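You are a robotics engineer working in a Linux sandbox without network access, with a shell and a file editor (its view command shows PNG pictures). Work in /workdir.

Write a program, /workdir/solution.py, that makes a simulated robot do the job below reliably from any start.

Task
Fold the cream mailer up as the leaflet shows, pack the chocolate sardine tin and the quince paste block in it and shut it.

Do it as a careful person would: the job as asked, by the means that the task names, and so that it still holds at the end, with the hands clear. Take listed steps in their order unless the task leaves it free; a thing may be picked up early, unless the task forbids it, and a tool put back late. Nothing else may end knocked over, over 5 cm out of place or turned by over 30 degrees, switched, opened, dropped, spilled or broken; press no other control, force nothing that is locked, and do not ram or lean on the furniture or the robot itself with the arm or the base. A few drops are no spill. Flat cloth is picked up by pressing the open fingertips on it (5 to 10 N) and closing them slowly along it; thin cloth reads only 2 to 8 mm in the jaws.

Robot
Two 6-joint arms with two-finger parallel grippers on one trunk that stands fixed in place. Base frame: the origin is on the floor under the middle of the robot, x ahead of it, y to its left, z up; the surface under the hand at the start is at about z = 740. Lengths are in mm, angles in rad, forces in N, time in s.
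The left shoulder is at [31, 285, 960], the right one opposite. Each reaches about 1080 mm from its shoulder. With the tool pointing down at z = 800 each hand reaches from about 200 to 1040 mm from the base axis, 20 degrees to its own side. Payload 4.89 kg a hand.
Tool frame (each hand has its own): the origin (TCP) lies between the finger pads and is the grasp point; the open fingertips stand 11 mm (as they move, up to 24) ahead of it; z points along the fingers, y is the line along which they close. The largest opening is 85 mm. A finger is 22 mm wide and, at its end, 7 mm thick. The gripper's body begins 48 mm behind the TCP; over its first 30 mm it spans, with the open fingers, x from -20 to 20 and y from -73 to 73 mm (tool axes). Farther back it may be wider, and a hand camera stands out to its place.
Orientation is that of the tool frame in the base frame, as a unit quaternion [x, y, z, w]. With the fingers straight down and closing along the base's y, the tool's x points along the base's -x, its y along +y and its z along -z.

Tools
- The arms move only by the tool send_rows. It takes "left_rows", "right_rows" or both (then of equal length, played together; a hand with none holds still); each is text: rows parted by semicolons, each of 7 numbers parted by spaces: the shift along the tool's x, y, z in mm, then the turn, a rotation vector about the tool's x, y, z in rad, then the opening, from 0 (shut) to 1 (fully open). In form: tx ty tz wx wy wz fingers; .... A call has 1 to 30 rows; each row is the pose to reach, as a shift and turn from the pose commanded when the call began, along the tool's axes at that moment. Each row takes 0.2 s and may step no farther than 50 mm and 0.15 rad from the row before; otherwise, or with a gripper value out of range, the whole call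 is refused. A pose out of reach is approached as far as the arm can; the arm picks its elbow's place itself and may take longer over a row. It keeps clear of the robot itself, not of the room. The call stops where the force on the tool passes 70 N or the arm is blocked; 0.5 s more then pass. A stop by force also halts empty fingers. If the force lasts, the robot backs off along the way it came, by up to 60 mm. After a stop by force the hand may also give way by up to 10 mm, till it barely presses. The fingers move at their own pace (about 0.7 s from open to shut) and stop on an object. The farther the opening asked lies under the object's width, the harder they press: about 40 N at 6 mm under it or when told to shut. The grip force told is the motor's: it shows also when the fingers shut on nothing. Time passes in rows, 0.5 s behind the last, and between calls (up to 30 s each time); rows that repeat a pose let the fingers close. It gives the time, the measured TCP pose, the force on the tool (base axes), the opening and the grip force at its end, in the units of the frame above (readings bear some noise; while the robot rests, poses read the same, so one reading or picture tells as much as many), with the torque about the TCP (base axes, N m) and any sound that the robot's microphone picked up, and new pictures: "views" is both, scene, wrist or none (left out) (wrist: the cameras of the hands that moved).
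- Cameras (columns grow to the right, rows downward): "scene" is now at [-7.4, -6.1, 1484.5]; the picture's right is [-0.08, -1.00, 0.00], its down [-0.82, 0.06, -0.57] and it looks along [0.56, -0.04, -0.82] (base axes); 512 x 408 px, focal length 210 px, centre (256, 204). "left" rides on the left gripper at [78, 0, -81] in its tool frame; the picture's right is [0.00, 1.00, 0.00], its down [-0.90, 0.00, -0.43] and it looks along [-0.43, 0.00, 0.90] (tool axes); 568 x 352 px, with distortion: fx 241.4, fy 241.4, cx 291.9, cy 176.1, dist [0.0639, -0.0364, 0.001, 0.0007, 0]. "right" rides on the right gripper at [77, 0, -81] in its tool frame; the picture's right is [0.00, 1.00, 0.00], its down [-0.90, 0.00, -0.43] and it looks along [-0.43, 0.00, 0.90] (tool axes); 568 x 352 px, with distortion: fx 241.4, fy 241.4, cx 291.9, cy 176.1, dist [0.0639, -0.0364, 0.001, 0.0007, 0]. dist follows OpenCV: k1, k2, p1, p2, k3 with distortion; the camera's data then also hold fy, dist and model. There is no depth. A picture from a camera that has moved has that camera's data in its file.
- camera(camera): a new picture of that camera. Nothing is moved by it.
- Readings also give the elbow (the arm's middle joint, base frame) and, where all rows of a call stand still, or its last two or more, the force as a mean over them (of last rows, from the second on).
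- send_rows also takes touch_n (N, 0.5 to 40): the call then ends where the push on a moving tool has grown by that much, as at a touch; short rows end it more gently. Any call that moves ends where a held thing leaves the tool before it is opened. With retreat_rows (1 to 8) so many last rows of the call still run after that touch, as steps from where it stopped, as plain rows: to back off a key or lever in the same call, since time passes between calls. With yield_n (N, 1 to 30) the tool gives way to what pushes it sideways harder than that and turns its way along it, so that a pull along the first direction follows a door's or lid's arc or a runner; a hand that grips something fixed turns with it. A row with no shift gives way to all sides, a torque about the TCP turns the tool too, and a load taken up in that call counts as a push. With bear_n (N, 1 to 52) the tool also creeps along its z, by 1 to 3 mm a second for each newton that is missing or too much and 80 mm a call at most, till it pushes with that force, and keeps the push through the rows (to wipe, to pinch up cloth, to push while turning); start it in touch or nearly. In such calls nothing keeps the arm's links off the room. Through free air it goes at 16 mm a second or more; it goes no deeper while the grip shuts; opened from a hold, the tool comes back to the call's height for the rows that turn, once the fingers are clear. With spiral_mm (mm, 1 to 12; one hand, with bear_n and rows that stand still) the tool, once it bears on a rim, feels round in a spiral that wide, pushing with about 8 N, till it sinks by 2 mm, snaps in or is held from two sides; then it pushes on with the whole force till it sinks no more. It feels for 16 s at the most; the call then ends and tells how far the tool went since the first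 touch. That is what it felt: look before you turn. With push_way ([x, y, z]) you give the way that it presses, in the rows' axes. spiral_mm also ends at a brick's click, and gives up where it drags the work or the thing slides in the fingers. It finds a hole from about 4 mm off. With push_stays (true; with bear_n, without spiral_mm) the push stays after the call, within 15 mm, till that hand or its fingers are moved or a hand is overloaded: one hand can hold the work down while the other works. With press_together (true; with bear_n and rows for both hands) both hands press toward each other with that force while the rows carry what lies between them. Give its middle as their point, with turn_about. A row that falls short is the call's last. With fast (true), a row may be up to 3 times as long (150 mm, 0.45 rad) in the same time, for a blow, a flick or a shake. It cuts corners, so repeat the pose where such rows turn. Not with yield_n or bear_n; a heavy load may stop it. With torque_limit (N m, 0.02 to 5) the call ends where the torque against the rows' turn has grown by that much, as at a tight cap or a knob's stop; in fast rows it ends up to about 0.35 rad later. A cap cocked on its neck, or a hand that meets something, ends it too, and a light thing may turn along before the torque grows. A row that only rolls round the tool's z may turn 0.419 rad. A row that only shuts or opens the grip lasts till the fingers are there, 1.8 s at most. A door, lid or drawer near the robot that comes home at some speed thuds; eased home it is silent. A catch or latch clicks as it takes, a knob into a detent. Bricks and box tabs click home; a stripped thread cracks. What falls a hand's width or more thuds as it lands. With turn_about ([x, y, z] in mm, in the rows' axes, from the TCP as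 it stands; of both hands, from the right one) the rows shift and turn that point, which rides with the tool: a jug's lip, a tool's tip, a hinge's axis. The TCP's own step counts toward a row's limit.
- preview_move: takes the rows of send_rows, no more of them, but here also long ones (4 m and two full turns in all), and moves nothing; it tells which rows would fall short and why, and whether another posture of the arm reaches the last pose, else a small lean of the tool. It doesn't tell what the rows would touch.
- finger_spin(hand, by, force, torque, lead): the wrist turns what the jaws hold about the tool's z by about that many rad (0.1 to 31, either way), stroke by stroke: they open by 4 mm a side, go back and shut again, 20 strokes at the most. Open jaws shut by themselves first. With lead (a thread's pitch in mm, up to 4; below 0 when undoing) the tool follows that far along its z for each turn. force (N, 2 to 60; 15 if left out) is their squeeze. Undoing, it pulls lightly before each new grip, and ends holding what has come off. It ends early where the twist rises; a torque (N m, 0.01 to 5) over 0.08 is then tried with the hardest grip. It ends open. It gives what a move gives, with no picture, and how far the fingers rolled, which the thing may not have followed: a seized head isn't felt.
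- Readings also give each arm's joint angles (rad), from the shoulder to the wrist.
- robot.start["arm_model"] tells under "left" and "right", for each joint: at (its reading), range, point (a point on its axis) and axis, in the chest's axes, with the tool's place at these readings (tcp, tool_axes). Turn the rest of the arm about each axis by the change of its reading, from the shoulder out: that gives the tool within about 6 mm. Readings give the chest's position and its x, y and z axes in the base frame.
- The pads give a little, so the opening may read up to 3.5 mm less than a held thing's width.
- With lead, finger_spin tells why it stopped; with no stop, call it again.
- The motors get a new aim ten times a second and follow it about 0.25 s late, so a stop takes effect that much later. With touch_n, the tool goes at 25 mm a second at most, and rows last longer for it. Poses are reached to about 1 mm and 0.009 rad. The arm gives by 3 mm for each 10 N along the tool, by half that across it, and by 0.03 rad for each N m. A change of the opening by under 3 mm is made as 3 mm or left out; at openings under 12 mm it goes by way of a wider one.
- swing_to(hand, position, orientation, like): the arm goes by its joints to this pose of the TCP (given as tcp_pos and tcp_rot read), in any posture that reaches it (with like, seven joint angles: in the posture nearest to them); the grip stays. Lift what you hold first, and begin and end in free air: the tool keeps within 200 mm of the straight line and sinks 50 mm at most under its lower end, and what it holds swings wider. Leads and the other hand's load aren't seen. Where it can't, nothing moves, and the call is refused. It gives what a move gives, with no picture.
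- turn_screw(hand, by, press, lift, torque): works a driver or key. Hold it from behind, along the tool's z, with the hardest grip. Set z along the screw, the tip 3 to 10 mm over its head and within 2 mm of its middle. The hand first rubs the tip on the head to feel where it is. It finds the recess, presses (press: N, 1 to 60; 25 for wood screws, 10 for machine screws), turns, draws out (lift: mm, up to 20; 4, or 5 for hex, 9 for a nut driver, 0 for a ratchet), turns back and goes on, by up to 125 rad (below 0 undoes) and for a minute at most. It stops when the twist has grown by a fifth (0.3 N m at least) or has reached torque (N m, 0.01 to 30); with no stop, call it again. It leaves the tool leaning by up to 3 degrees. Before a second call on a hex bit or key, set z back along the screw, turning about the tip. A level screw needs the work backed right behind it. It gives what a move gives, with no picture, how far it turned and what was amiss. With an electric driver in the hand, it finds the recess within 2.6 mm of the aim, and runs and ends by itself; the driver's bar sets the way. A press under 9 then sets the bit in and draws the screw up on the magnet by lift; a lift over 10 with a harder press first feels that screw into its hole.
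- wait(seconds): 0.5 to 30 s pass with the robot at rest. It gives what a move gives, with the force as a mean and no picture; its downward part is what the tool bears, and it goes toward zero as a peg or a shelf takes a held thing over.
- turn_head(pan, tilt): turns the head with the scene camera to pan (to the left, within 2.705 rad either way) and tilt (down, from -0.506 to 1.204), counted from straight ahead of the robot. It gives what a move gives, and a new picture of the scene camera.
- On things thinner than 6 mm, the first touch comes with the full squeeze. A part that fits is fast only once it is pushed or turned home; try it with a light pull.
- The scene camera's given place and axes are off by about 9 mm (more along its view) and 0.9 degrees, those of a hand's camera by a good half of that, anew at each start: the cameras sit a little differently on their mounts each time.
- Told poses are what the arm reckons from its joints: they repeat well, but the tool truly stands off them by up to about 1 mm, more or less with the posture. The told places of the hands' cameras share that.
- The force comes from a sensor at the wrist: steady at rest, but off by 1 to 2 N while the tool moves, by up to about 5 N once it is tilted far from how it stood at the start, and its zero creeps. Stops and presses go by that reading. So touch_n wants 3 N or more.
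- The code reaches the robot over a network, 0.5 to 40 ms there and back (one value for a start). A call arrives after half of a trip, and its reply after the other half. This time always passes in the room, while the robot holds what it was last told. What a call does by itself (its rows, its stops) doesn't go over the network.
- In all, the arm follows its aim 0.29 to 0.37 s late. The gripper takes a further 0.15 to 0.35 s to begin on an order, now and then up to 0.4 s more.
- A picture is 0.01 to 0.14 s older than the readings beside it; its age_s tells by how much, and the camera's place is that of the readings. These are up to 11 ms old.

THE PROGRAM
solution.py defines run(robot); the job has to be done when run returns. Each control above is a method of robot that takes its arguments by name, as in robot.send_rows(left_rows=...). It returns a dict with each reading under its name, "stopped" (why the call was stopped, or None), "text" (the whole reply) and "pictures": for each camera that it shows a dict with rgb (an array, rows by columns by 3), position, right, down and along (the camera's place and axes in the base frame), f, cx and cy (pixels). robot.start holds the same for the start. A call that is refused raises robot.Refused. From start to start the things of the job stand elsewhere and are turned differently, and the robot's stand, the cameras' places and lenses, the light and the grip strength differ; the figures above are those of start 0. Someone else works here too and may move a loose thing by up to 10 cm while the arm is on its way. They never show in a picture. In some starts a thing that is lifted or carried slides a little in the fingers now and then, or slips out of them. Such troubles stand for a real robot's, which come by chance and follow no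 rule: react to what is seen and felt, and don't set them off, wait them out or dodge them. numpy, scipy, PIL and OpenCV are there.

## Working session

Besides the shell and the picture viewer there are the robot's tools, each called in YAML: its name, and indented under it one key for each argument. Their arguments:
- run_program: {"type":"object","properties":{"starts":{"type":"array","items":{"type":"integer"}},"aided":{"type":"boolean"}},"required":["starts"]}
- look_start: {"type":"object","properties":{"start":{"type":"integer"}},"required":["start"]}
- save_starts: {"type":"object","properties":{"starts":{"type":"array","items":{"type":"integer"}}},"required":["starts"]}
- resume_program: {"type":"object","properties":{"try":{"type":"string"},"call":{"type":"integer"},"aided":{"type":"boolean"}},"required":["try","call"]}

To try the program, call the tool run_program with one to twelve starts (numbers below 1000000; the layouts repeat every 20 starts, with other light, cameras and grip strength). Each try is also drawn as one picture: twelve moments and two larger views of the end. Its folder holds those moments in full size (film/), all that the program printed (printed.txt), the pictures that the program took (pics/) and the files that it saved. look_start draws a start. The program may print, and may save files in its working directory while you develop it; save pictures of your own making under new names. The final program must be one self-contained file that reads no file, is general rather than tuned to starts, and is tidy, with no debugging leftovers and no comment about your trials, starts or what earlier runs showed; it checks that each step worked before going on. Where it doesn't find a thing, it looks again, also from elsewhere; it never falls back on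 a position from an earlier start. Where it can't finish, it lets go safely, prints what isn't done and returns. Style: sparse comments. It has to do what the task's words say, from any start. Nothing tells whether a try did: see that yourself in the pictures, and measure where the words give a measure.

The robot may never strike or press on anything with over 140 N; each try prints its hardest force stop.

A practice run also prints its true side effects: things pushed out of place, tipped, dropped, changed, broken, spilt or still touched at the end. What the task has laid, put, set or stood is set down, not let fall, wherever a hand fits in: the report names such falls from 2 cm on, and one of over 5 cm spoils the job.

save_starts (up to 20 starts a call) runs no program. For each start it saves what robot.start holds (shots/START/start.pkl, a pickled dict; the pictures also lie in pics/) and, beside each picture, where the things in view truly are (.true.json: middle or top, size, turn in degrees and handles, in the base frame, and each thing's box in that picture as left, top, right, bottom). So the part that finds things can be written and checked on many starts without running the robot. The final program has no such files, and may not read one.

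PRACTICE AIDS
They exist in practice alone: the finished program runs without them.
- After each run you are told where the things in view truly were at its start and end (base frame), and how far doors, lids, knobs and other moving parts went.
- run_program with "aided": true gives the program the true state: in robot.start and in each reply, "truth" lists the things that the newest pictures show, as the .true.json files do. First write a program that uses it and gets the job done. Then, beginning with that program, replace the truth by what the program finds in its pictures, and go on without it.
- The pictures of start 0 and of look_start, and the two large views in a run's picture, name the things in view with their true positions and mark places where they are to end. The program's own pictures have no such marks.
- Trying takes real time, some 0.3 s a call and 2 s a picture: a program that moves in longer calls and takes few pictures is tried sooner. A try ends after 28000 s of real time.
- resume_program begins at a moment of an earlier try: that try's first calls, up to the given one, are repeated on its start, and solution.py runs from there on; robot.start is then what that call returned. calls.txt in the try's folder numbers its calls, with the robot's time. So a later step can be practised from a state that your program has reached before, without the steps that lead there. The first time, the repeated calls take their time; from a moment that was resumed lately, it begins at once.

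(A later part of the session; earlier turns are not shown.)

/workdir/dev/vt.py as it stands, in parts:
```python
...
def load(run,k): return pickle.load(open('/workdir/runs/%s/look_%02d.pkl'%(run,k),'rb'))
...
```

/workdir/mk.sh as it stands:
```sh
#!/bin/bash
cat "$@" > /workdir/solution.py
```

run_program:
  starts: [218,223,238,244,212,213]
  aided: true

```text
start 218: the program ran to its end; ended at 68 s after 28 calls; force stops 0; side effects: none; picture: runs/063_start218/film.png
truly, at the start (base frame, mm): cream mailer middle [386.0, 123.0, 741.0], turned -115.0 degrees; chocolate sardine tin middle [487.0, -319.0, 758.0], turned -155.0 degrees; cream mailer inside top [389.0, 121.0, 743.0], turned -115.0 degrees; quince paste block middle [441.0, -237.0, 758.0], turned -148.0 degrees; cream mailer left lid wing middle [600.0, 142.0, 741.0], turned to 0.0 degrees (shut 90.0, open 0.0); leaflet middle [811.0, 121.0, 873.0], turned -88.0 degrees; cream mailer left back ear middle [519.0, 189.0, 741.0], turned to 0.0 degrees (shut 90.0, open 0.0); cream mailer lid middle [554.0, 44.0, 741.0], turned to -0.0 degrees (shut 90.0, open 0.0); cream mailer back wall middle [470.0, 83.0, 741.0], turned to -0.0 degrees (shut 90.0, open 0.0); cream mailer tuck flap middle [633.0, 7.0, 741.0], turned to -0.0 degrees (shut 90.0, open 0.0); cream mailer left outer wall middle [440.0, 239.0, 741.0], turned to -0.0 degrees (shut 90.0, open 0.0); cream mailer left wall top middle [456.0, 273.0, 741.0], turned to 0.0 degrees (shut 90.0, open 0.0); cream mailer left inner wall middle [472.0, 307.0, 741.0], turned to 0.0 degrees (shut 90.0, open 0.0); cream mailer right lid wing middle [508.0, -53.0, 741.0], turned to 0.0 degrees (shut 90.0, open 0.0); order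 board middle [464.0, -278.0, 744.0], turned -151.0 degrees; cream mailer right back ear middle [420.0, -21.0, 741.0], turned to 0.0 degrees (shut 90.0, open 0.0)
truly, at the end (base frame, mm): cream mailer middle [337.0, 126.0, 741.0], turned -92.0 degrees; chocolate sardine tin middle [487.0, -319.0, 758.0], turned -155.0 degrees; cream mailer inside top [341.0, 125.0, 743.0], turned -92.0 degrees; quince paste block middle [441.0, -237.0, 758.0], turned -148.0 degrees; cream mailer right front ear middle [268.0, 12.0, 774.0], turned to -0.9 degrees (shut 90.0, open 0.0); cream mailer left front ear middle [277.0, 244.0, 774.0], turned to -0.9 degrees (shut 90.0, open 0.0); cream mailer left outer wall middle [342.0, 253.0, 742.0], turned to 0.0 degrees (shut 90.0, open 0.0); cream mailer right outer wall middle [332.0, -2.0, 742.0], turned to 0.0 degrees (shut 90.0, open 0.0); cream mailer left wall top middle [343.0, 291.0, 742.0], turned to 0.0 degrees (shut 90.0, open 0.0); cream mailer right wall top middle [331.0, -40.0, 742.0], turned to -0.0 degrees (shut 90.0, open 0.0); cream mailer front wall middle [273.0, 128.0, 775.0], turned to 81.3 degrees (shut 90.0, open 0.0); cream mailer left inner wall middle [345.0, 328.0, 742.0], turned to 0.0 degrees (shut 90.0, open 0.0); cream mailer right inner wall middle [329.0, -77.0, 742.0], turned to 0.0 degrees (shut 90.0, open 0.0); cream mailer left back ear middle [433.0, 238.0, 742.0], turned to 0.0 degrees (shut 90.0, open 0.0); cream mailer right back ear middle [425.0, 6.0, 742.0], turned to 0.0 degrees (shut 90.0, open 0.0); cream mailer back wall middle [431.0, 122.0, 742.0], turned to 0.0 degrees (shut 90.0, open 0.0)
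truly, parts that move: cream mailer left lid wing turns from 90 (shut) to 0 (open) degrees: 0 at the start, 0 to 0 on the way, 0 at the end; cream mailer left back ear turns from 90 (shut) to 0 (open) degrees: 0 at the start, 0 to 0 on the way, 0 at the end; cream mailer lid turns from 90 (shut) to 0 (open) degrees: -0 at the start, -0 to -0 on the way, -0 at the end; cream mailer back wall turns from 90 (shut) to 0 (open) degrees: -0 at the start, -0 to -0 on the way, 0 at the end; cream mailer tuck flap turns from 90 (shut) to 0 (open) degrees: -0 at the start, -0 to -0 on the way, -0 at the end; cream mailer left outer wall turns from 90 (shut) to 0 (open) degrees: -0 at the start, -0 to -0 on the way, 0 at the end; cream mailer left wall top turns from 90 (shut) to 0 (open) degrees: 0 at the start, 0 to 0 on the way, 0 at the end; cream mailer left inner wall turns from 90 (shut) to 0 (open) degrees: 0 at the start, 0 to 0 on the way, 0 at the end
L1 #3 11s survey [386 123 -25] edge 233/-0.5 m[0.77]  err[0.1 -0.1 -0.3]
real 108

start 223: the program ran to its end; ended at 65 s after 27 calls; force stops 0; side effects: none; picture: runs/063_start223/film.png
truly, at the start (base frame, mm): cream mailer middle [403.0, 107.0, 741.0], turned -78.0 degrees; chocolate sardine tin middle [444.0, -314.0, 758.0], turned 149.0 degrees; cream mailer inside top [407.0, 107.0, 743.0], turned -78.0 degrees; quince paste block middle [487.0, -230.0, 758.0], turned 156.0 degrees; leaflet middle [807.0, 122.0, 873.0], turned -88.0 degrees; order board middle [466.0, -272.0, 744.0], turned 153.0 degrees; cream mailer tuck flap middle [671.0, 163.0, 741.0], turned to -0.0 degrees (shut 90.0, open 0.0); cream mailer left lid wing middle [562.0, 250.0, 741.0], turned to 0.0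 degrees (shut 90.0, open 0.0); cream mailer lid middle [584.0, 145.0, 741.0], turned to -0.0 degrees (shut 90.0, open 0.0); cream mailer left back ear middle [469.0, 239.0, 741.0], turned to 0.0 degrees (shut 90.0, open 0.0); cream mailer back wall middle [494.0, 126.0, 741.0], turned to -0.0 degrees (shut 90.0, open 0.0); cream mailer right lid wing middle [607.0, 40.0, 741.0], turned to 0.0 degrees (shut 90.0, open 0.0); cream mailer right inner wall middle [445.0, -92.0, 741.0], turned to 0.0 degrees (shut 90.0, open 0.0); cream mailer right back ear middle [517.0, 12.0, 741.0], turned to 0.0 degrees (shut 90.0, open 0.0); cream mailer right wall top middle [437.0, -56.0, 741.0], turned to 0.0 degrees (shut 90.0, open 0.0); cream mailer left outer wall middle [376.0, 232.0, 741.0], turned to -0.0 degrees (shut 90.0, open 0.0)
truly, at the end (base frame, mm): cream mailer middle [342.0, 136.0, 741.0], turned -90.0 degrees; chocolate sardine tin middle [444.0, -314.0, 758.0], turned 149.0 degrees; cream mailer inside top [346.0, 136.0, 743.0], turned -90.0 degrees; quince paste block middle [487.0, -230.0, 758.0], turned 156.0 degrees; cream mailer right front ear middle [278.0, 20.0, 774.0], turned to -0.9 degrees (shut 90.0, open 0.0); cream mailer left front ear middle [278.0, 252.0, 774.0], turned to -0.9 degrees (shut 90.0, open 0.0); cream mailer right outer wall middle [342.0, 8.0, 742.0], turned to 0.0 degrees (shut 90.0, open 0.0); cream mailer left outer wall middle [343.0, 264.0, 742.0], turned to 0.0 degrees (shut 90.0, open 0.0); cream mailer left wall top middle [343.0, 302.0, 742.0], turned to 0.0 degrees (shut 90.0, open 0.0); cream mailer right wall top middle [342.0, -30.0, 742.0], turned to 0.0 degrees (shut 90.0, open 0.0); cream mailer front wall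 middle [278.0, 136.0, 775.0], turned to 81.2 degrees (shut 90.0, open 0.0); cream mailer left inner wall middle [343.0, 339.0, 742.0], turned to 0.0 degrees (shut 90.0, open 0.0); cream mailer right inner wall middle [342.0, -67.0, 742.0], turned to -0.0 degrees (shut 90.0, open 0.0); cream mailer right back ear middle [434.0, 19.0, 742.0], turned to 0.0 degrees (shut 90.0, open 0.0); cream mailer left back ear middle [435.0, 252.0, 742.0], turned to 0.0 degrees (shut 90.0, open 0.0); cream mailer back wall middle [436.0, 136.0, 742.0], turned to 0.0 degrees (shut 90.0, open 0.0)
truly, parts that move: cream mailer tuck flap turns from 90 (shut) to 0 (open) degrees: -0 at the start, -0 to -0 on the way, -0 at the end; cream mailer left lid wing turns from 90 (shut) to 0 (open) degrees: 0 at the start, 0 to 0 on the way, 0 at the end; cream mailer lid turns from 90 (shut) to 0 (open) degrees: -0 at the start, -0 to -0 on the way, -0 at the end; cream mailer left back ear turns from 90 (shut) to 0 (open) degrees: 0 at the start, 0 to 0 on the way, 0 at the end; cream mailer back wall turns from 90 (shut) to 0 (open) degrees: -0 at the start, -0 to -0 on the way, 0 at the end; cream mailer right lid wing turns from 90 (shut) to 0 (open) degrees: 0 at the start, 0 to 0 on the way, 0 at the end; cream mailer right inner wall turns from 90 (shut) to 0 (open) degrees: 0 at the start, 0 to 0 on the way, -0 at the end; cream mailer right back ear turns from 90 (shut) to 0 (open) degrees: 0 at the start, 0 to 0 on the way, 0 at the end
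L1 #3 11s survey [403 107 12] edge 234/-0.5 m[0.76]  err[0.3 0.3 -0.2]
real 105

start 238: the program ran to its end; ended at 68 s after 29 calls; force stops 0; side effects: none; picture: runs/063_start238/film.png
truly, at the start (base frame, mm): cream mailer middle [386.0, 123.0, 741.0], turned -115.0 degrees; chocolate sardine tin middle [487.0, -319.0, 758.0], turned -155.0 degrees; cream mailer inside top [389.0, 121.0, 743.0], turned -115.0 degrees; quince paste block middle [441.0, -237.0, 758.0], turned -148.0 degrees; leaflet middle [811.0, 121.0, 873.0], turned -88.0 degrees; cream mailer left lid wing middle [600.0, 142.0, 741.0], turned to 0.0 degrees (shut 90.0, open 0.0); cream mailer left back ear middle [519.0, 189.0, 741.0], turned to 0.0 degrees (shut 90.0, open 0.0); cream mailer lid middle [554.0, 44.0, 741.0], turned to -0.0 degrees (shut 90.0, open 0.0); cream mailer tuck flap middle [633.0, 7.0, 741.0], turned to -0.0 degrees (shut 90.0, open 0.0); cream mailer back wall middle [470.0, 83.0, 741.0], turned to -0.0 degrees (shut 90.0, open 0.0); cream mailer left outer wall middle [440.0, 239.0, 741.0], turned to -0.0 degrees (shut 90.0, open 0.0); cream mailer left wall top middle [456.0, 273.0, 741.0], turned to 0.0 degrees (shut 90.0, open 0.0); cream mailer left inner wall middle [472.0, 307.0, 741.0], turned to 0.0 degrees (shut 90.0, open 0.0); order board middle [464.0, -278.0, 744.0], turned -151.0 degrees; cream mailer right lid wing middle [508.0, -53.0, 741.0], turned to 0.0 degrees (shut 90.0, open 0.0); cream mailer right back ear middle [420.0, -21.0, 741.0], turned to 0.0 degrees (shut 90.0, open 0.0)
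truly, at the end (base frame, mm): cream mailer middle [338.0, 120.0, 741.0], turned -91.0 degrees; chocolate sardine tin middle [487.0, -319.0, 758.0], turned -155.0 degrees; cream mailer inside top [342.0, 120.0, 743.0], turned -91.0 degrees; quince paste block middle [441.0, -237.0, 758.0], turned -148.0 degrees; cream mailer left front ear middle [276.0, 238.0, 774.0], turned to -0.9 degrees (shut 90.0, open 0.0); cream mailer right front ear middle [271.0, 6.0, 774.0], turned to -0.9 degrees (shut 90.0, open 0.0); cream mailer left outer wall middle [341.0, 248.0, 742.0], turned to 0.0 degrees (shut 90.0, open 0.0); cream mailer left wall top middle [342.0, 286.0, 742.0], turned to -0.0 degrees (shut 90.0, open 0.0); cream mailer right outer wall middle [335.0, -8.0, 742.0], turned to 0.0 degrees (shut 90.0, open 0.0); cream mailer right wall top middle [334.0, -45.0, 742.0], turned to 0.0 degrees (shut 90.0, open 0.0); cream mailer front wall middle [274.0, 122.0, 775.0], turned to 80.9 degrees (shut 90.0, open 0.0); cream mailer left inner wall middle [343.0, 323.0, 742.0], turned to 0.0 degrees (shut 90.0, open 0.0); cream mailer right inner wall middle [333.0, -83.0, 742.0], turned to -0.0 degrees (shut 90.0, open 0.0); cream mailer left back ear middle [433.0, 235.0, 742.0], turned to 0.0 degrees (shut 90.0, open 0.0); cream mailer right back ear middle [428.0, 2.0, 742.0], turned to 0.0 degrees (shut 90.0, open 0.0); cream mailer back wall middle [432.0, 118.0, 742.0], turned to 0.0 degrees (shut 90.0, open 0.0)
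truly, parts that move: cream mailer left lid wing turns from 90 (shut) to 0 (open) degrees: 0 at the start, 0 to 0 on the way, 0 at the end; cream mailer left back ear turns from 90 (shut) to 0 (open) degrees: 0 at the start, 0 to 0 on the way, 0 at the end; cream mailer lid turns from 90 (shut) to 0 (open) degrees: -0 at the start, -0 to -0 on the way, -0 at the end; cream mailer tuck flap turns from 90 (shut) to 0 (open) degrees: -0 at the start, -0 to -0 on the way, -0 at the end; cream mailer back wall turns from 90 (shut) to 0 (open) degrees: -0 at the start, -0 to -0 on the way, 0 at the end; cream mailer left outer wall turns from 90 (shut) to 0 (open) degrees: -0 at the start, -0 to 0.1 on the way, 0 at the end; cream mailer left wall top turns from 90 (shut) to 0 (open) degrees: 0 at the start, 0 to 0 on the way, -0 at the end; cream mailer left inner wall turns from 90 (shut) to 0 (open) degrees: 0 at the start, 0 to 0 on the way, 0 at the end
L1 #3 11s survey [385 123 -25] edge 232/-0.5 m[0.76]  err[-0.9 -0.1 -0.3]
real 113

start 244: the program ran to its end; ended at 65 s after 28 calls; force stops 0; side effects: none; picture: runs/063_start244/film.png
truly, at the start (base frame, mm): cream mailer middle [367.0, 135.0, 741.0], turned -96.0 degrees; chocolate sardine tin middle [404.0, -269.0, 758.0], turned -128.0 degrees; cream mailer inside top [371.0, 134.0, 743.0], turned -96.0 degrees; quince paste block middle [326.0, -217.0, 758.0], turned -121.0 degrees; leaflet middle [802.0, 116.0, 873.0], turned -90.0 degrees; cream mailer left lid wing middle [562.0, 224.0, 741.0], turned to 0.0 degrees (shut 90.0, open 0.0); cream mailer lid middle [551.0, 117.0, 741.0], turned to -0.0 degrees (shut 90.0, open 0.0); cream mailer tuck flap middle [639.0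, 108.0, 741.0], turned to -0.0 degrees (shut 90.0, open 0.0); cream mailer left back ear middle [470.0, 242.0, 741.0], turned to 0.0 degrees (shut 90.0, open 0.0); cream mailer back wall middle [460.0, 126.0, 741.0], turned to -0.0 degrees (shut 90.0, open 0.0); order board middle [365.0, -243.0, 744.0], turned -124.0 degrees; cream mailer right lid wing middle [541.0, 10.0, 741.0], turned to 0.0 degrees (shut 90.0, open 0.0); cream mailer left outer wall middle [379.0, 262.0, 741.0], turned to -0.0 degrees (shut 90.0, open 0.0); cream mailer left wall top middle [383.0, 300.0, 741.0], turned to 0.0 degrees (shut 90.0, open 0.0); cream mailer left inner wall middle [387.0, 337.0, 741.0], turned to 0.0 degrees (shut 90.0, open 0.0); cream mailer right back ear middle [447.0, 10.0, 741.0], turned to 0.0 degrees (shut 90.0, open 0.0)
truly, at the end (base frame, mm): cream mailer middle [347.0, 155.0, 741.0], turned -89.0 degrees; chocolate sardine tin middle [404.0, -269.0, 758.0], turned -128.0 degrees; cream mailer inside top [351.0, 155.0, 743.0], turned -89.0 degrees; quince paste block middle [326.0, -217.0, 758.0], turned -121.0 degrees; cream mailer right front ear middle [285.0, 37.0, 774.0], turned to -0.9 degrees (shut 90.0, open 0.0); cream mailer left front ear middle [280.0, 270.0, 774.0], turned to -0.9 degrees (shut 90.0, open 0.0); cream mailer right outer wall middle [350.0, 27.0, 742.0], turned to 0.0 degrees (shut 90.0, open 0.0); cream mailer left outer wall middle [345.0, 283.0, 742.0], turned to 0.0 degrees (shut 90.0, open 0.0); cream mailer right wall top middle [350.0, -11.0, 742.0], turned to 0.1 degrees (shut 90.0, open 0.0); cream mailer left wall top middle [344.0, 321.0, 742.0], turned to -0.0 degrees (shut 90.0, open 0.0); cream mailer front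 wall middle [283.0, 154.0, 775.0], turned to 80.9 degrees (shut 90.0, open 0.0); cream mailer right inner wall middle [351.0, -48.0, 742.0], turned to 0.0 degrees (shut 90.0, open 0.0); cream mailer left inner wall middle [343.0, 358.0, 742.0], turned to 0.0 degrees (shut 90.0, open 0.0); cream mailer left back ear middle [437.0, 273.0, 742.0], turned to 0.0 degrees (shut 90.0, open 0.0); cream mailer right back ear middle [442.0, 40.0, 742.0], turned to 0.0 degrees (shut 90.0, open 0.0); cream mailer back wall middle [441.0, 156.0, 742.0], turned to 0.0 degrees (shut 90.0, open 0.0)
truly, parts that move: cream mailer left lid wing turns from 90 (shut) to 0 (open) degrees: 0 at the start, 0 to 0 on the way, 0 at the end; cream mailer lid turns from 90 (shut) to 0 (open) degrees: -0 at the start, -0 to -0 on the way, -0 at the end; cream mailer tuck flap turns from 90 (shut) to 0 (open) degrees: -0 at the start, -0 to -0 on the way, -0 at the end; cream mailer left back ear turns from 90 (shut) to 0 (open) degrees: 0 at the start, 0 to 0 on the way, 0 at the end; cream mailer back wall turns from 90 (shut) to 0 (open) degrees: -0 at the start, -0 to -0 on the way, 0 at the end; cream mailer right lid wing turns from 90 (shut) to 0 (open) degrees: 0 at the start, 0 to 0 on the way, 0 at the end; cream mailer left outer wall turns from 90 (shut) to 0 (open) degrees: -0 at the start, -0 to -0 on the way, 0 at the end; cream mailer left wall top turns from 90 (shut) to 0 (open) degrees: 0 at the start, 0 to 0 on the way, -0 at the end
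L1 #3 11s survey [367 135 -5] edge 234/0.0 m[0.75]  err[-0.4 -0.2 0.3]
real 106

start 212: the program ran to its end; ended at 69 s after 29 calls; force stops 0; side effects: none; picture: runs/063_start212/film.png
truly, at the start (base frame, mm): cream mailer middle [451.0, 231.0, 741.0], turned -126.0 degrees; chocolate sardine tin middle [509.0, -100.0, 758.0], turned -54.0 degrees; cream mailer inside top [455.0, 229.0, 743.0], turned -126.0 degrees; quince paste block middle [437.0, -161.0, 758.0], turned -47.0 degrees; cream mailer left wall top middle [550.0, 365.0, 741.0], turned to 0.0 degrees (shut 90.0, open 0.0); cream mailer left outer wall middle [528.0, 334.0, 741.0], turned to -0.0 degrees (shut 90.0, open 0.0); cream mailer left back ear middle [595.0, 270.0, 741.0], turned to 0.0 degrees (shut 90.0, open 0.0); cream mailer left inner wall middle [572.0, 395.0, 741.0], turned to 0.0 degrees (shut 90.0, open 0.0); cream mailer left front ear middle [447.0, 380.0, 741.0], turned to -0.0 degrees (shut 90.0, open 0.0); cream mailer left lid wing middle [665.0, 208.0, 741.0], turned to 0.0 degrees (shut 90.0, open 0.0); cream mailer back wall middle [527.0, 176.0, 741.0], turned to -0.0 degrees (shut 90.0, open 0.0); order board middle [473.0, -131.0, 744.0], turned -50.0 degrees; cream mailer front wall middle [377.0, 287.0, 741.0], turned to 0.0 degrees (shut 90.0, open 0.0); cream mailer lid middle [601.0, 121.0, 741.0], turned to -0.0 degrees (shut 90.0, open 0.0); leaflet middle [858.0, 236.0, 873.0], turned -91.0 degrees; cream mailer right lid wing middle [537.0, 34.0, 741.0], turned to 0.0 degrees (shut 90.0, open 0.0)
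truly, at the end (base frame, mm): cream mailer middle [386.0, 241.0, 741.0], turned -93.0 degrees; chocolate sardine tin middle [509.0, -100.0, 758.0], turned -54.0 degrees; cream mailer inside top [390.0, 241.0, 743.0], turned -93.0 degrees; quince paste block middle [437.0, -161.0, 758.0], turned -47.0 degrees; cream mailer right front ear middle [316.0, 128.0, 774.0], turned to -0.8 degrees (shut 90.0, open 0.0); cream mailer left front ear middle [327.0, 361.0, 774.0], turned to -0.8 degrees (shut 90.0, open 0.0); cream mailer right outer wall middle [380.0, 113.0, 742.0], turned to 0.0 degrees (shut 90.0, open 0.0); cream mailer left outer wall middle [392.0, 369.0, 742.0], turned to 0.0 degrees (shut 90.0, open 0.0); cream mailer right wall top middle [378.0, 76.0, 742.0], turned to 0.0 degrees (shut 90.0, open 0.0); cream mailer left wall top middle [394.0, 407.0, 742.0], turned to -0.0 degrees (shut 90.0, open 0.0); cream mailer front wall middle [322.0, 244.0, 775.0], turned to 81.5 degrees (shut 90.0, open 0.0); cream mailer right inner wall middle [376.0, 38.0, 742.0], turned to 0.0 degrees (shut 90.0, open 0.0); cream mailer left inner wall middle [396.0, 444.0, 742.0], turned to 0.0 degrees (shut 90.0, open 0.0); cream mailer right back ear middle [472.0, 121.0, 742.0], turned to 0.0 degrees (shut 90.0, open 0.0); cream mailer left back ear middle [484.0, 353.0, 742.0], turned to 0.0 degrees (shut 90.0, open 0.0); cream mailer back wall middle [479.0, 237.0, 742.0], turned to 0.0 degrees (shut 90.0, open 0.0)
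truly, parts that move: cream mailer left wall top turns from 90 (shut) to 0 (open) degrees: 0 at the start, 0 to 0 on the way, -0 at the end; cream mailer left outer wall turns from 90 (shut) to 0 (open) degrees: -0 at the start, -0 to -0 on the way, 0 at the end; cream mailer left back ear turns from 90 (shut) to 0 (open) degrees: 0 at the start, 0 to 0 on the way, 0 at the end; cream mailer left inner wall turns from 90 (shut) to 0 (open) degrees: 0 at the start, 0 to 0 on the way, 0 at the end; cream mailer left front ear turns from 90 (shut) to 0 (open) degrees: -0 at the start, -9.9 to -0 on the way, -0.8 at the end; cream mailer left lid wing turns from 90 (shut) to 0 (open) degrees: 0 at the start, 0 to 0 on the way, 0 at the end; cream mailer back wall turns from 90 (shut) to 0 (open) degrees: -0 at the start, -0 to -0 on the way, 0 at the end; cream mailer front wall turns from 90 (shut) to 0 (open) degrees: 0 at the start, 0 to 139.7 on the way, 81.5 at the end
L1 #3 11s survey [452 231 -36] edge 285/-0.5 m[0.75]  err[0.2 0.3 -0.1]
real 119

start 213: the program ran to its end; ended at 64 s after 25 calls; force stops 0; side effects: none; picture: runs/063_start213/film.png
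truly, at the start (base frame, mm): cream mailer middle [391.0, 104.0, 741.0], turned -90.0 degrees; chocolate sardine tin middle [390.0, -251.0, 758.0], turned -11.0 degrees; cream mailer inside top [395.0, 104.0, 743.0], turned -90.0 degrees; quince paste block middle [380.0, -344.0, 758.0], turned -4.0 degrees; leaflet middle [811.0, 83.0, 873.0], turned -92.0 degrees; cream mailer left lid wing middle [577.0, 211.0, 741.0], turned to 0.0 degrees (shut 90.0, open 0.0); cream mailer tuck flap middle [665.0, 103.0, 741.0], turned to -0.0 degrees (shut 90.0, open 0.0); cream mailer lid middle [576.0, 103.0, 741.0], turned to -0.0 degrees (shut 90.0, open 0.0); cream mailer left back ear middle [484.0, 220.0, 741.0], turned to 0.0 degrees (shut 90.0, open 0.0); cream mailer back wall middle [485.0, 104.0, 741.0], turned to -0.0 degrees (shut 90.0, open 0.0); cream mailer right lid wing middle [576.0, -4.0, 741.0], turned to 0.0 degrees (shut 90.0, open 0.0); cream mailer left outer wall middle [391.0, 232.0, 741.0], turned to -0.0 degrees (shut 90.0, open 0.0); order board middle [385.0, -298.0, 744.0], turned -7.0 degrees; cream mailer left wall top middle [392.0, 270.0, 741.0], turned to 0.0 degrees (shut 90.0, open 0.0); cream mailer right back ear middle [483.0, -13.0, 741.0], turned to 0.0 degrees (shut 90.0, open 0.0); cream mailer left inner wall middle [392.0, 307.0, 741.0], turned to 0.0 degrees (shut 90.0, open 0.0)
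truly, at the end (base frame, mm): cream mailer middle [343.0, 104.0, 741.0], turned -90.0 degrees; chocolate sardine tin middle [390.0, -251.0, 758.0], turned -11.0 degrees; cream mailer inside top [347.0, 104.0, 743.0], turned -90.0 degrees; quince paste block middle [380.0, -344.0, 758.0], turned -4.0 degrees; cream mailer right front ear middle [278.0, -11.0, 774.0], turned to -1.0 degrees (shut 90.0, open 0.0); cream mailer left front ear middle [280.0, 221.0, 774.0], turned to -1.0 degrees (shut 90.0, open 0.0); cream mailer right outer wall middle [342.0, -24.0, 742.0], turned to 0.0 degrees (shut 90.0, open 0.0); cream mailer left outer wall middle [344.0, 232.0, 742.0], turned to 0.0 degrees (shut 90.0, open 0.0); cream mailer right wall top middle [342.0, -61.0, 742.0], turned to 0.0 degrees (shut 90.0, open 0.0); cream mailer left wall top middle [345.0, 270.0, 742.0], turned to 0.0 degrees (shut 90.0, open 0.0); cream mailer front wall middle [279.0, 105.0, 775.0], turned to 81.0 degrees (shut 90.0, open 0.0); cream mailer right inner wall middle [342.0, -99.0, 742.0], turned to 0.0 degrees (shut 90.0, open 0.0); cream mailer left inner wall middle [345.0, 308.0, 742.0], turned to 0.0 degrees (shut 90.0, open 0.0); cream mailer right back ear middle [434.0, -13.0, 742.0], turned to 0.0 degrees (shut 90.0, open 0.0); cream mailer left back ear middle [436.0, 220.0, 742.0], turned to 0.0 degrees (shut 90.0, open 0.0); cream mailer back wall middle [437.0, 104.0, 742.0], turned to 0.0 degrees (shut 90.0, open 0.0)
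truly, parts that move: cream mailer left lid wing turns from 90 (shut) to 0 (open) degrees: 0 at the start, 0 to 0 on the way, 0 at the end; cream mailer tuck flap turns from 90 (shut) to 0 (open) degrees: -0 at the start, -0 to -0 on the way, -0 at the end; cream mailer lid turns from 90 (shut) to 0 (open) degrees: -0 at the start, -0 to -0 on the way, -0 at the end; cream mailer left back ear turns from 90 (shut) to 0 (open) degrees: 0 at the start, 0 to 0 on the way, 0 at the end; cream mailer back wall turns from 90 (shut) to 0 (open) degrees: -0 at the start, -0 to -0 on the way, 0 at the end; cream mailer right lid wing turns from 90 (shut) to 0 (open) degrees: 0 at the start, 0 to 0 on the way, 0 at the end; cream mailer left outer wall turns from 90 (shut) to 0 (open) degrees: -0 at the start, -0 to -0 on the way, 0 at the end; cream mailer left wall top turns from 90 (shut) to 0 (open) degrees: 0 at the start, 0 to 0 on the way, 0 at the end
L1 #3 11s survey [391 105 -0] edge 234/-0.5 m[0.76]  err[0.2 0.9 -0.1]
real 101
```

```bash
cd /workdir; python3 - <<'E'
import glob,pickle,numpy as np,re
for r in sorted(glob.glob('runs/05[18]*')+glob.glob('runs/06[01]*')):
    fs=sorted(glob.glob(r+'/look_*.pkl'))
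    if len(fs)<12: continue
    out=[]
    L=[l for l in open(r+'/notes.txt')]
    T0=pickle.load(open(fs[0],'rb'))['T']
    for name in ('quince','chocol'):
        P=[]
        for l in L:
            m=re.match(r'  find %s (None|\[.*?\]) \[(.*?)\] (\S+)'%name,l)
            if m: P.append((m[1],np.array(m[2].split(),float)))
        t0=[v['centre'] for k,v in T0.items() if k.startswith(name)]
        tab=[p for _,p in P if p[2]<762 and p[2]>755]
        mv=max(np.linalg.norm(p-tab[0]) for p in tab) if tab else -1
        mv0=np.linalg.norm(tab[0]-t0[0]) if t0 and tab else -1
        held=[(a,p) for a,p in P if p[2]>815]
        out.append('%s moved %.0f/%.0f held z %s'%(name[:2],mv0,mv,[(round(p[2]), a!='None') for a,p in held]))
    print(r[5:],out)
E
```

```text
051_start107 ['qu moved -1/-1 held z []', 'ch moved -1/-1 held z []']
051_start112 ['qu moved 0/0 held z [(840, True)]', 'ch moved 0/0 held z [(839, True)]']
051_start115 ['qu moved 0/0 held z [(839, True)]', 'ch moved 0/0 held z [(840, True)]']
051_start26 ['qu moved 0/0 held z [(839, True)]', 'ch moved 0/0 held z [(838, True)]']
058_start200 ['qu moved 0/0 held z [(838, True)]', 'ch moved 0/0 held z [(839, True)]']
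058_start201 ['qu moved 0/0 held z [(838, True)]', 'ch moved 0/0 held z [(839, True)]']
058_start202 ['qu moved 0/0 held z [(838, True)]', 'ch moved 0/0 held z [(838, True)]']
058_start203 ['qu moved 0/0 held z [(838, True)]', 'ch moved 0/0 held z [(839, True)]']
058_start204 ['qu moved 0/0 held z [(839, True)]', 'ch moved 0/0 held z [(837, True)]']
058_start205 ['qu moved 0/0 held z [(839, True)]', 'ch moved 0/0 held z [(837, True)]']
060_start209 ['qu moved 0/0 held z [(838, True)]', 'ch moved 0/0 held z [(839, True)]']
060_start210 ['qu moved 0/0 held z [(838, True)]', 'ch moved 0/0 held z [(839, True)]']
060_start211 ['qu moved 0/0 held z [(839, True)]', 'ch moved 0/0 held z [(837, True)]']
060_start214 ['qu moved 0/0 held z [(839, True)]', 'ch moved 0/0 held z [(839, True)]']
060_start216 ['qu moved 0/0 held z [(837, True)]', 'ch moved 0/0 held z [(836, True)]']
061_start208 ['qu moved 0/0 held z [(839, True)]', 'ch moved 0/0 held z [(839, True)]']
061_start217 ['qu moved 0/0 held z [(838, True)]', 'ch moved 0/0 held z [(839, True)]']
061_start219 ['qu moved 0/0 held z [(840, True)]', 'ch moved 0/0 held z [(839, True)]']
061_start221 ['qu moved 0/0 held z [(838, True)]', 'ch moved 0/0 held z [(837, True)]']
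061_start223 ['qu moved 0/0 held z [(838, True)]', 'ch moved 0/0 held z [(838, True)]']
061_start224 ['qu moved 0/0 held z [(839, False)]', 'ch moved 0/0 held z [(838, True)]']
061_start227 ['qu moved 0/0 held z [(839, True)]', 'ch moved 0/0 held z [(839, True)]']
```

```bash
cd /workdir && ./mk.sh src/*.py dev/hook.py
```

```text
(no output)
```

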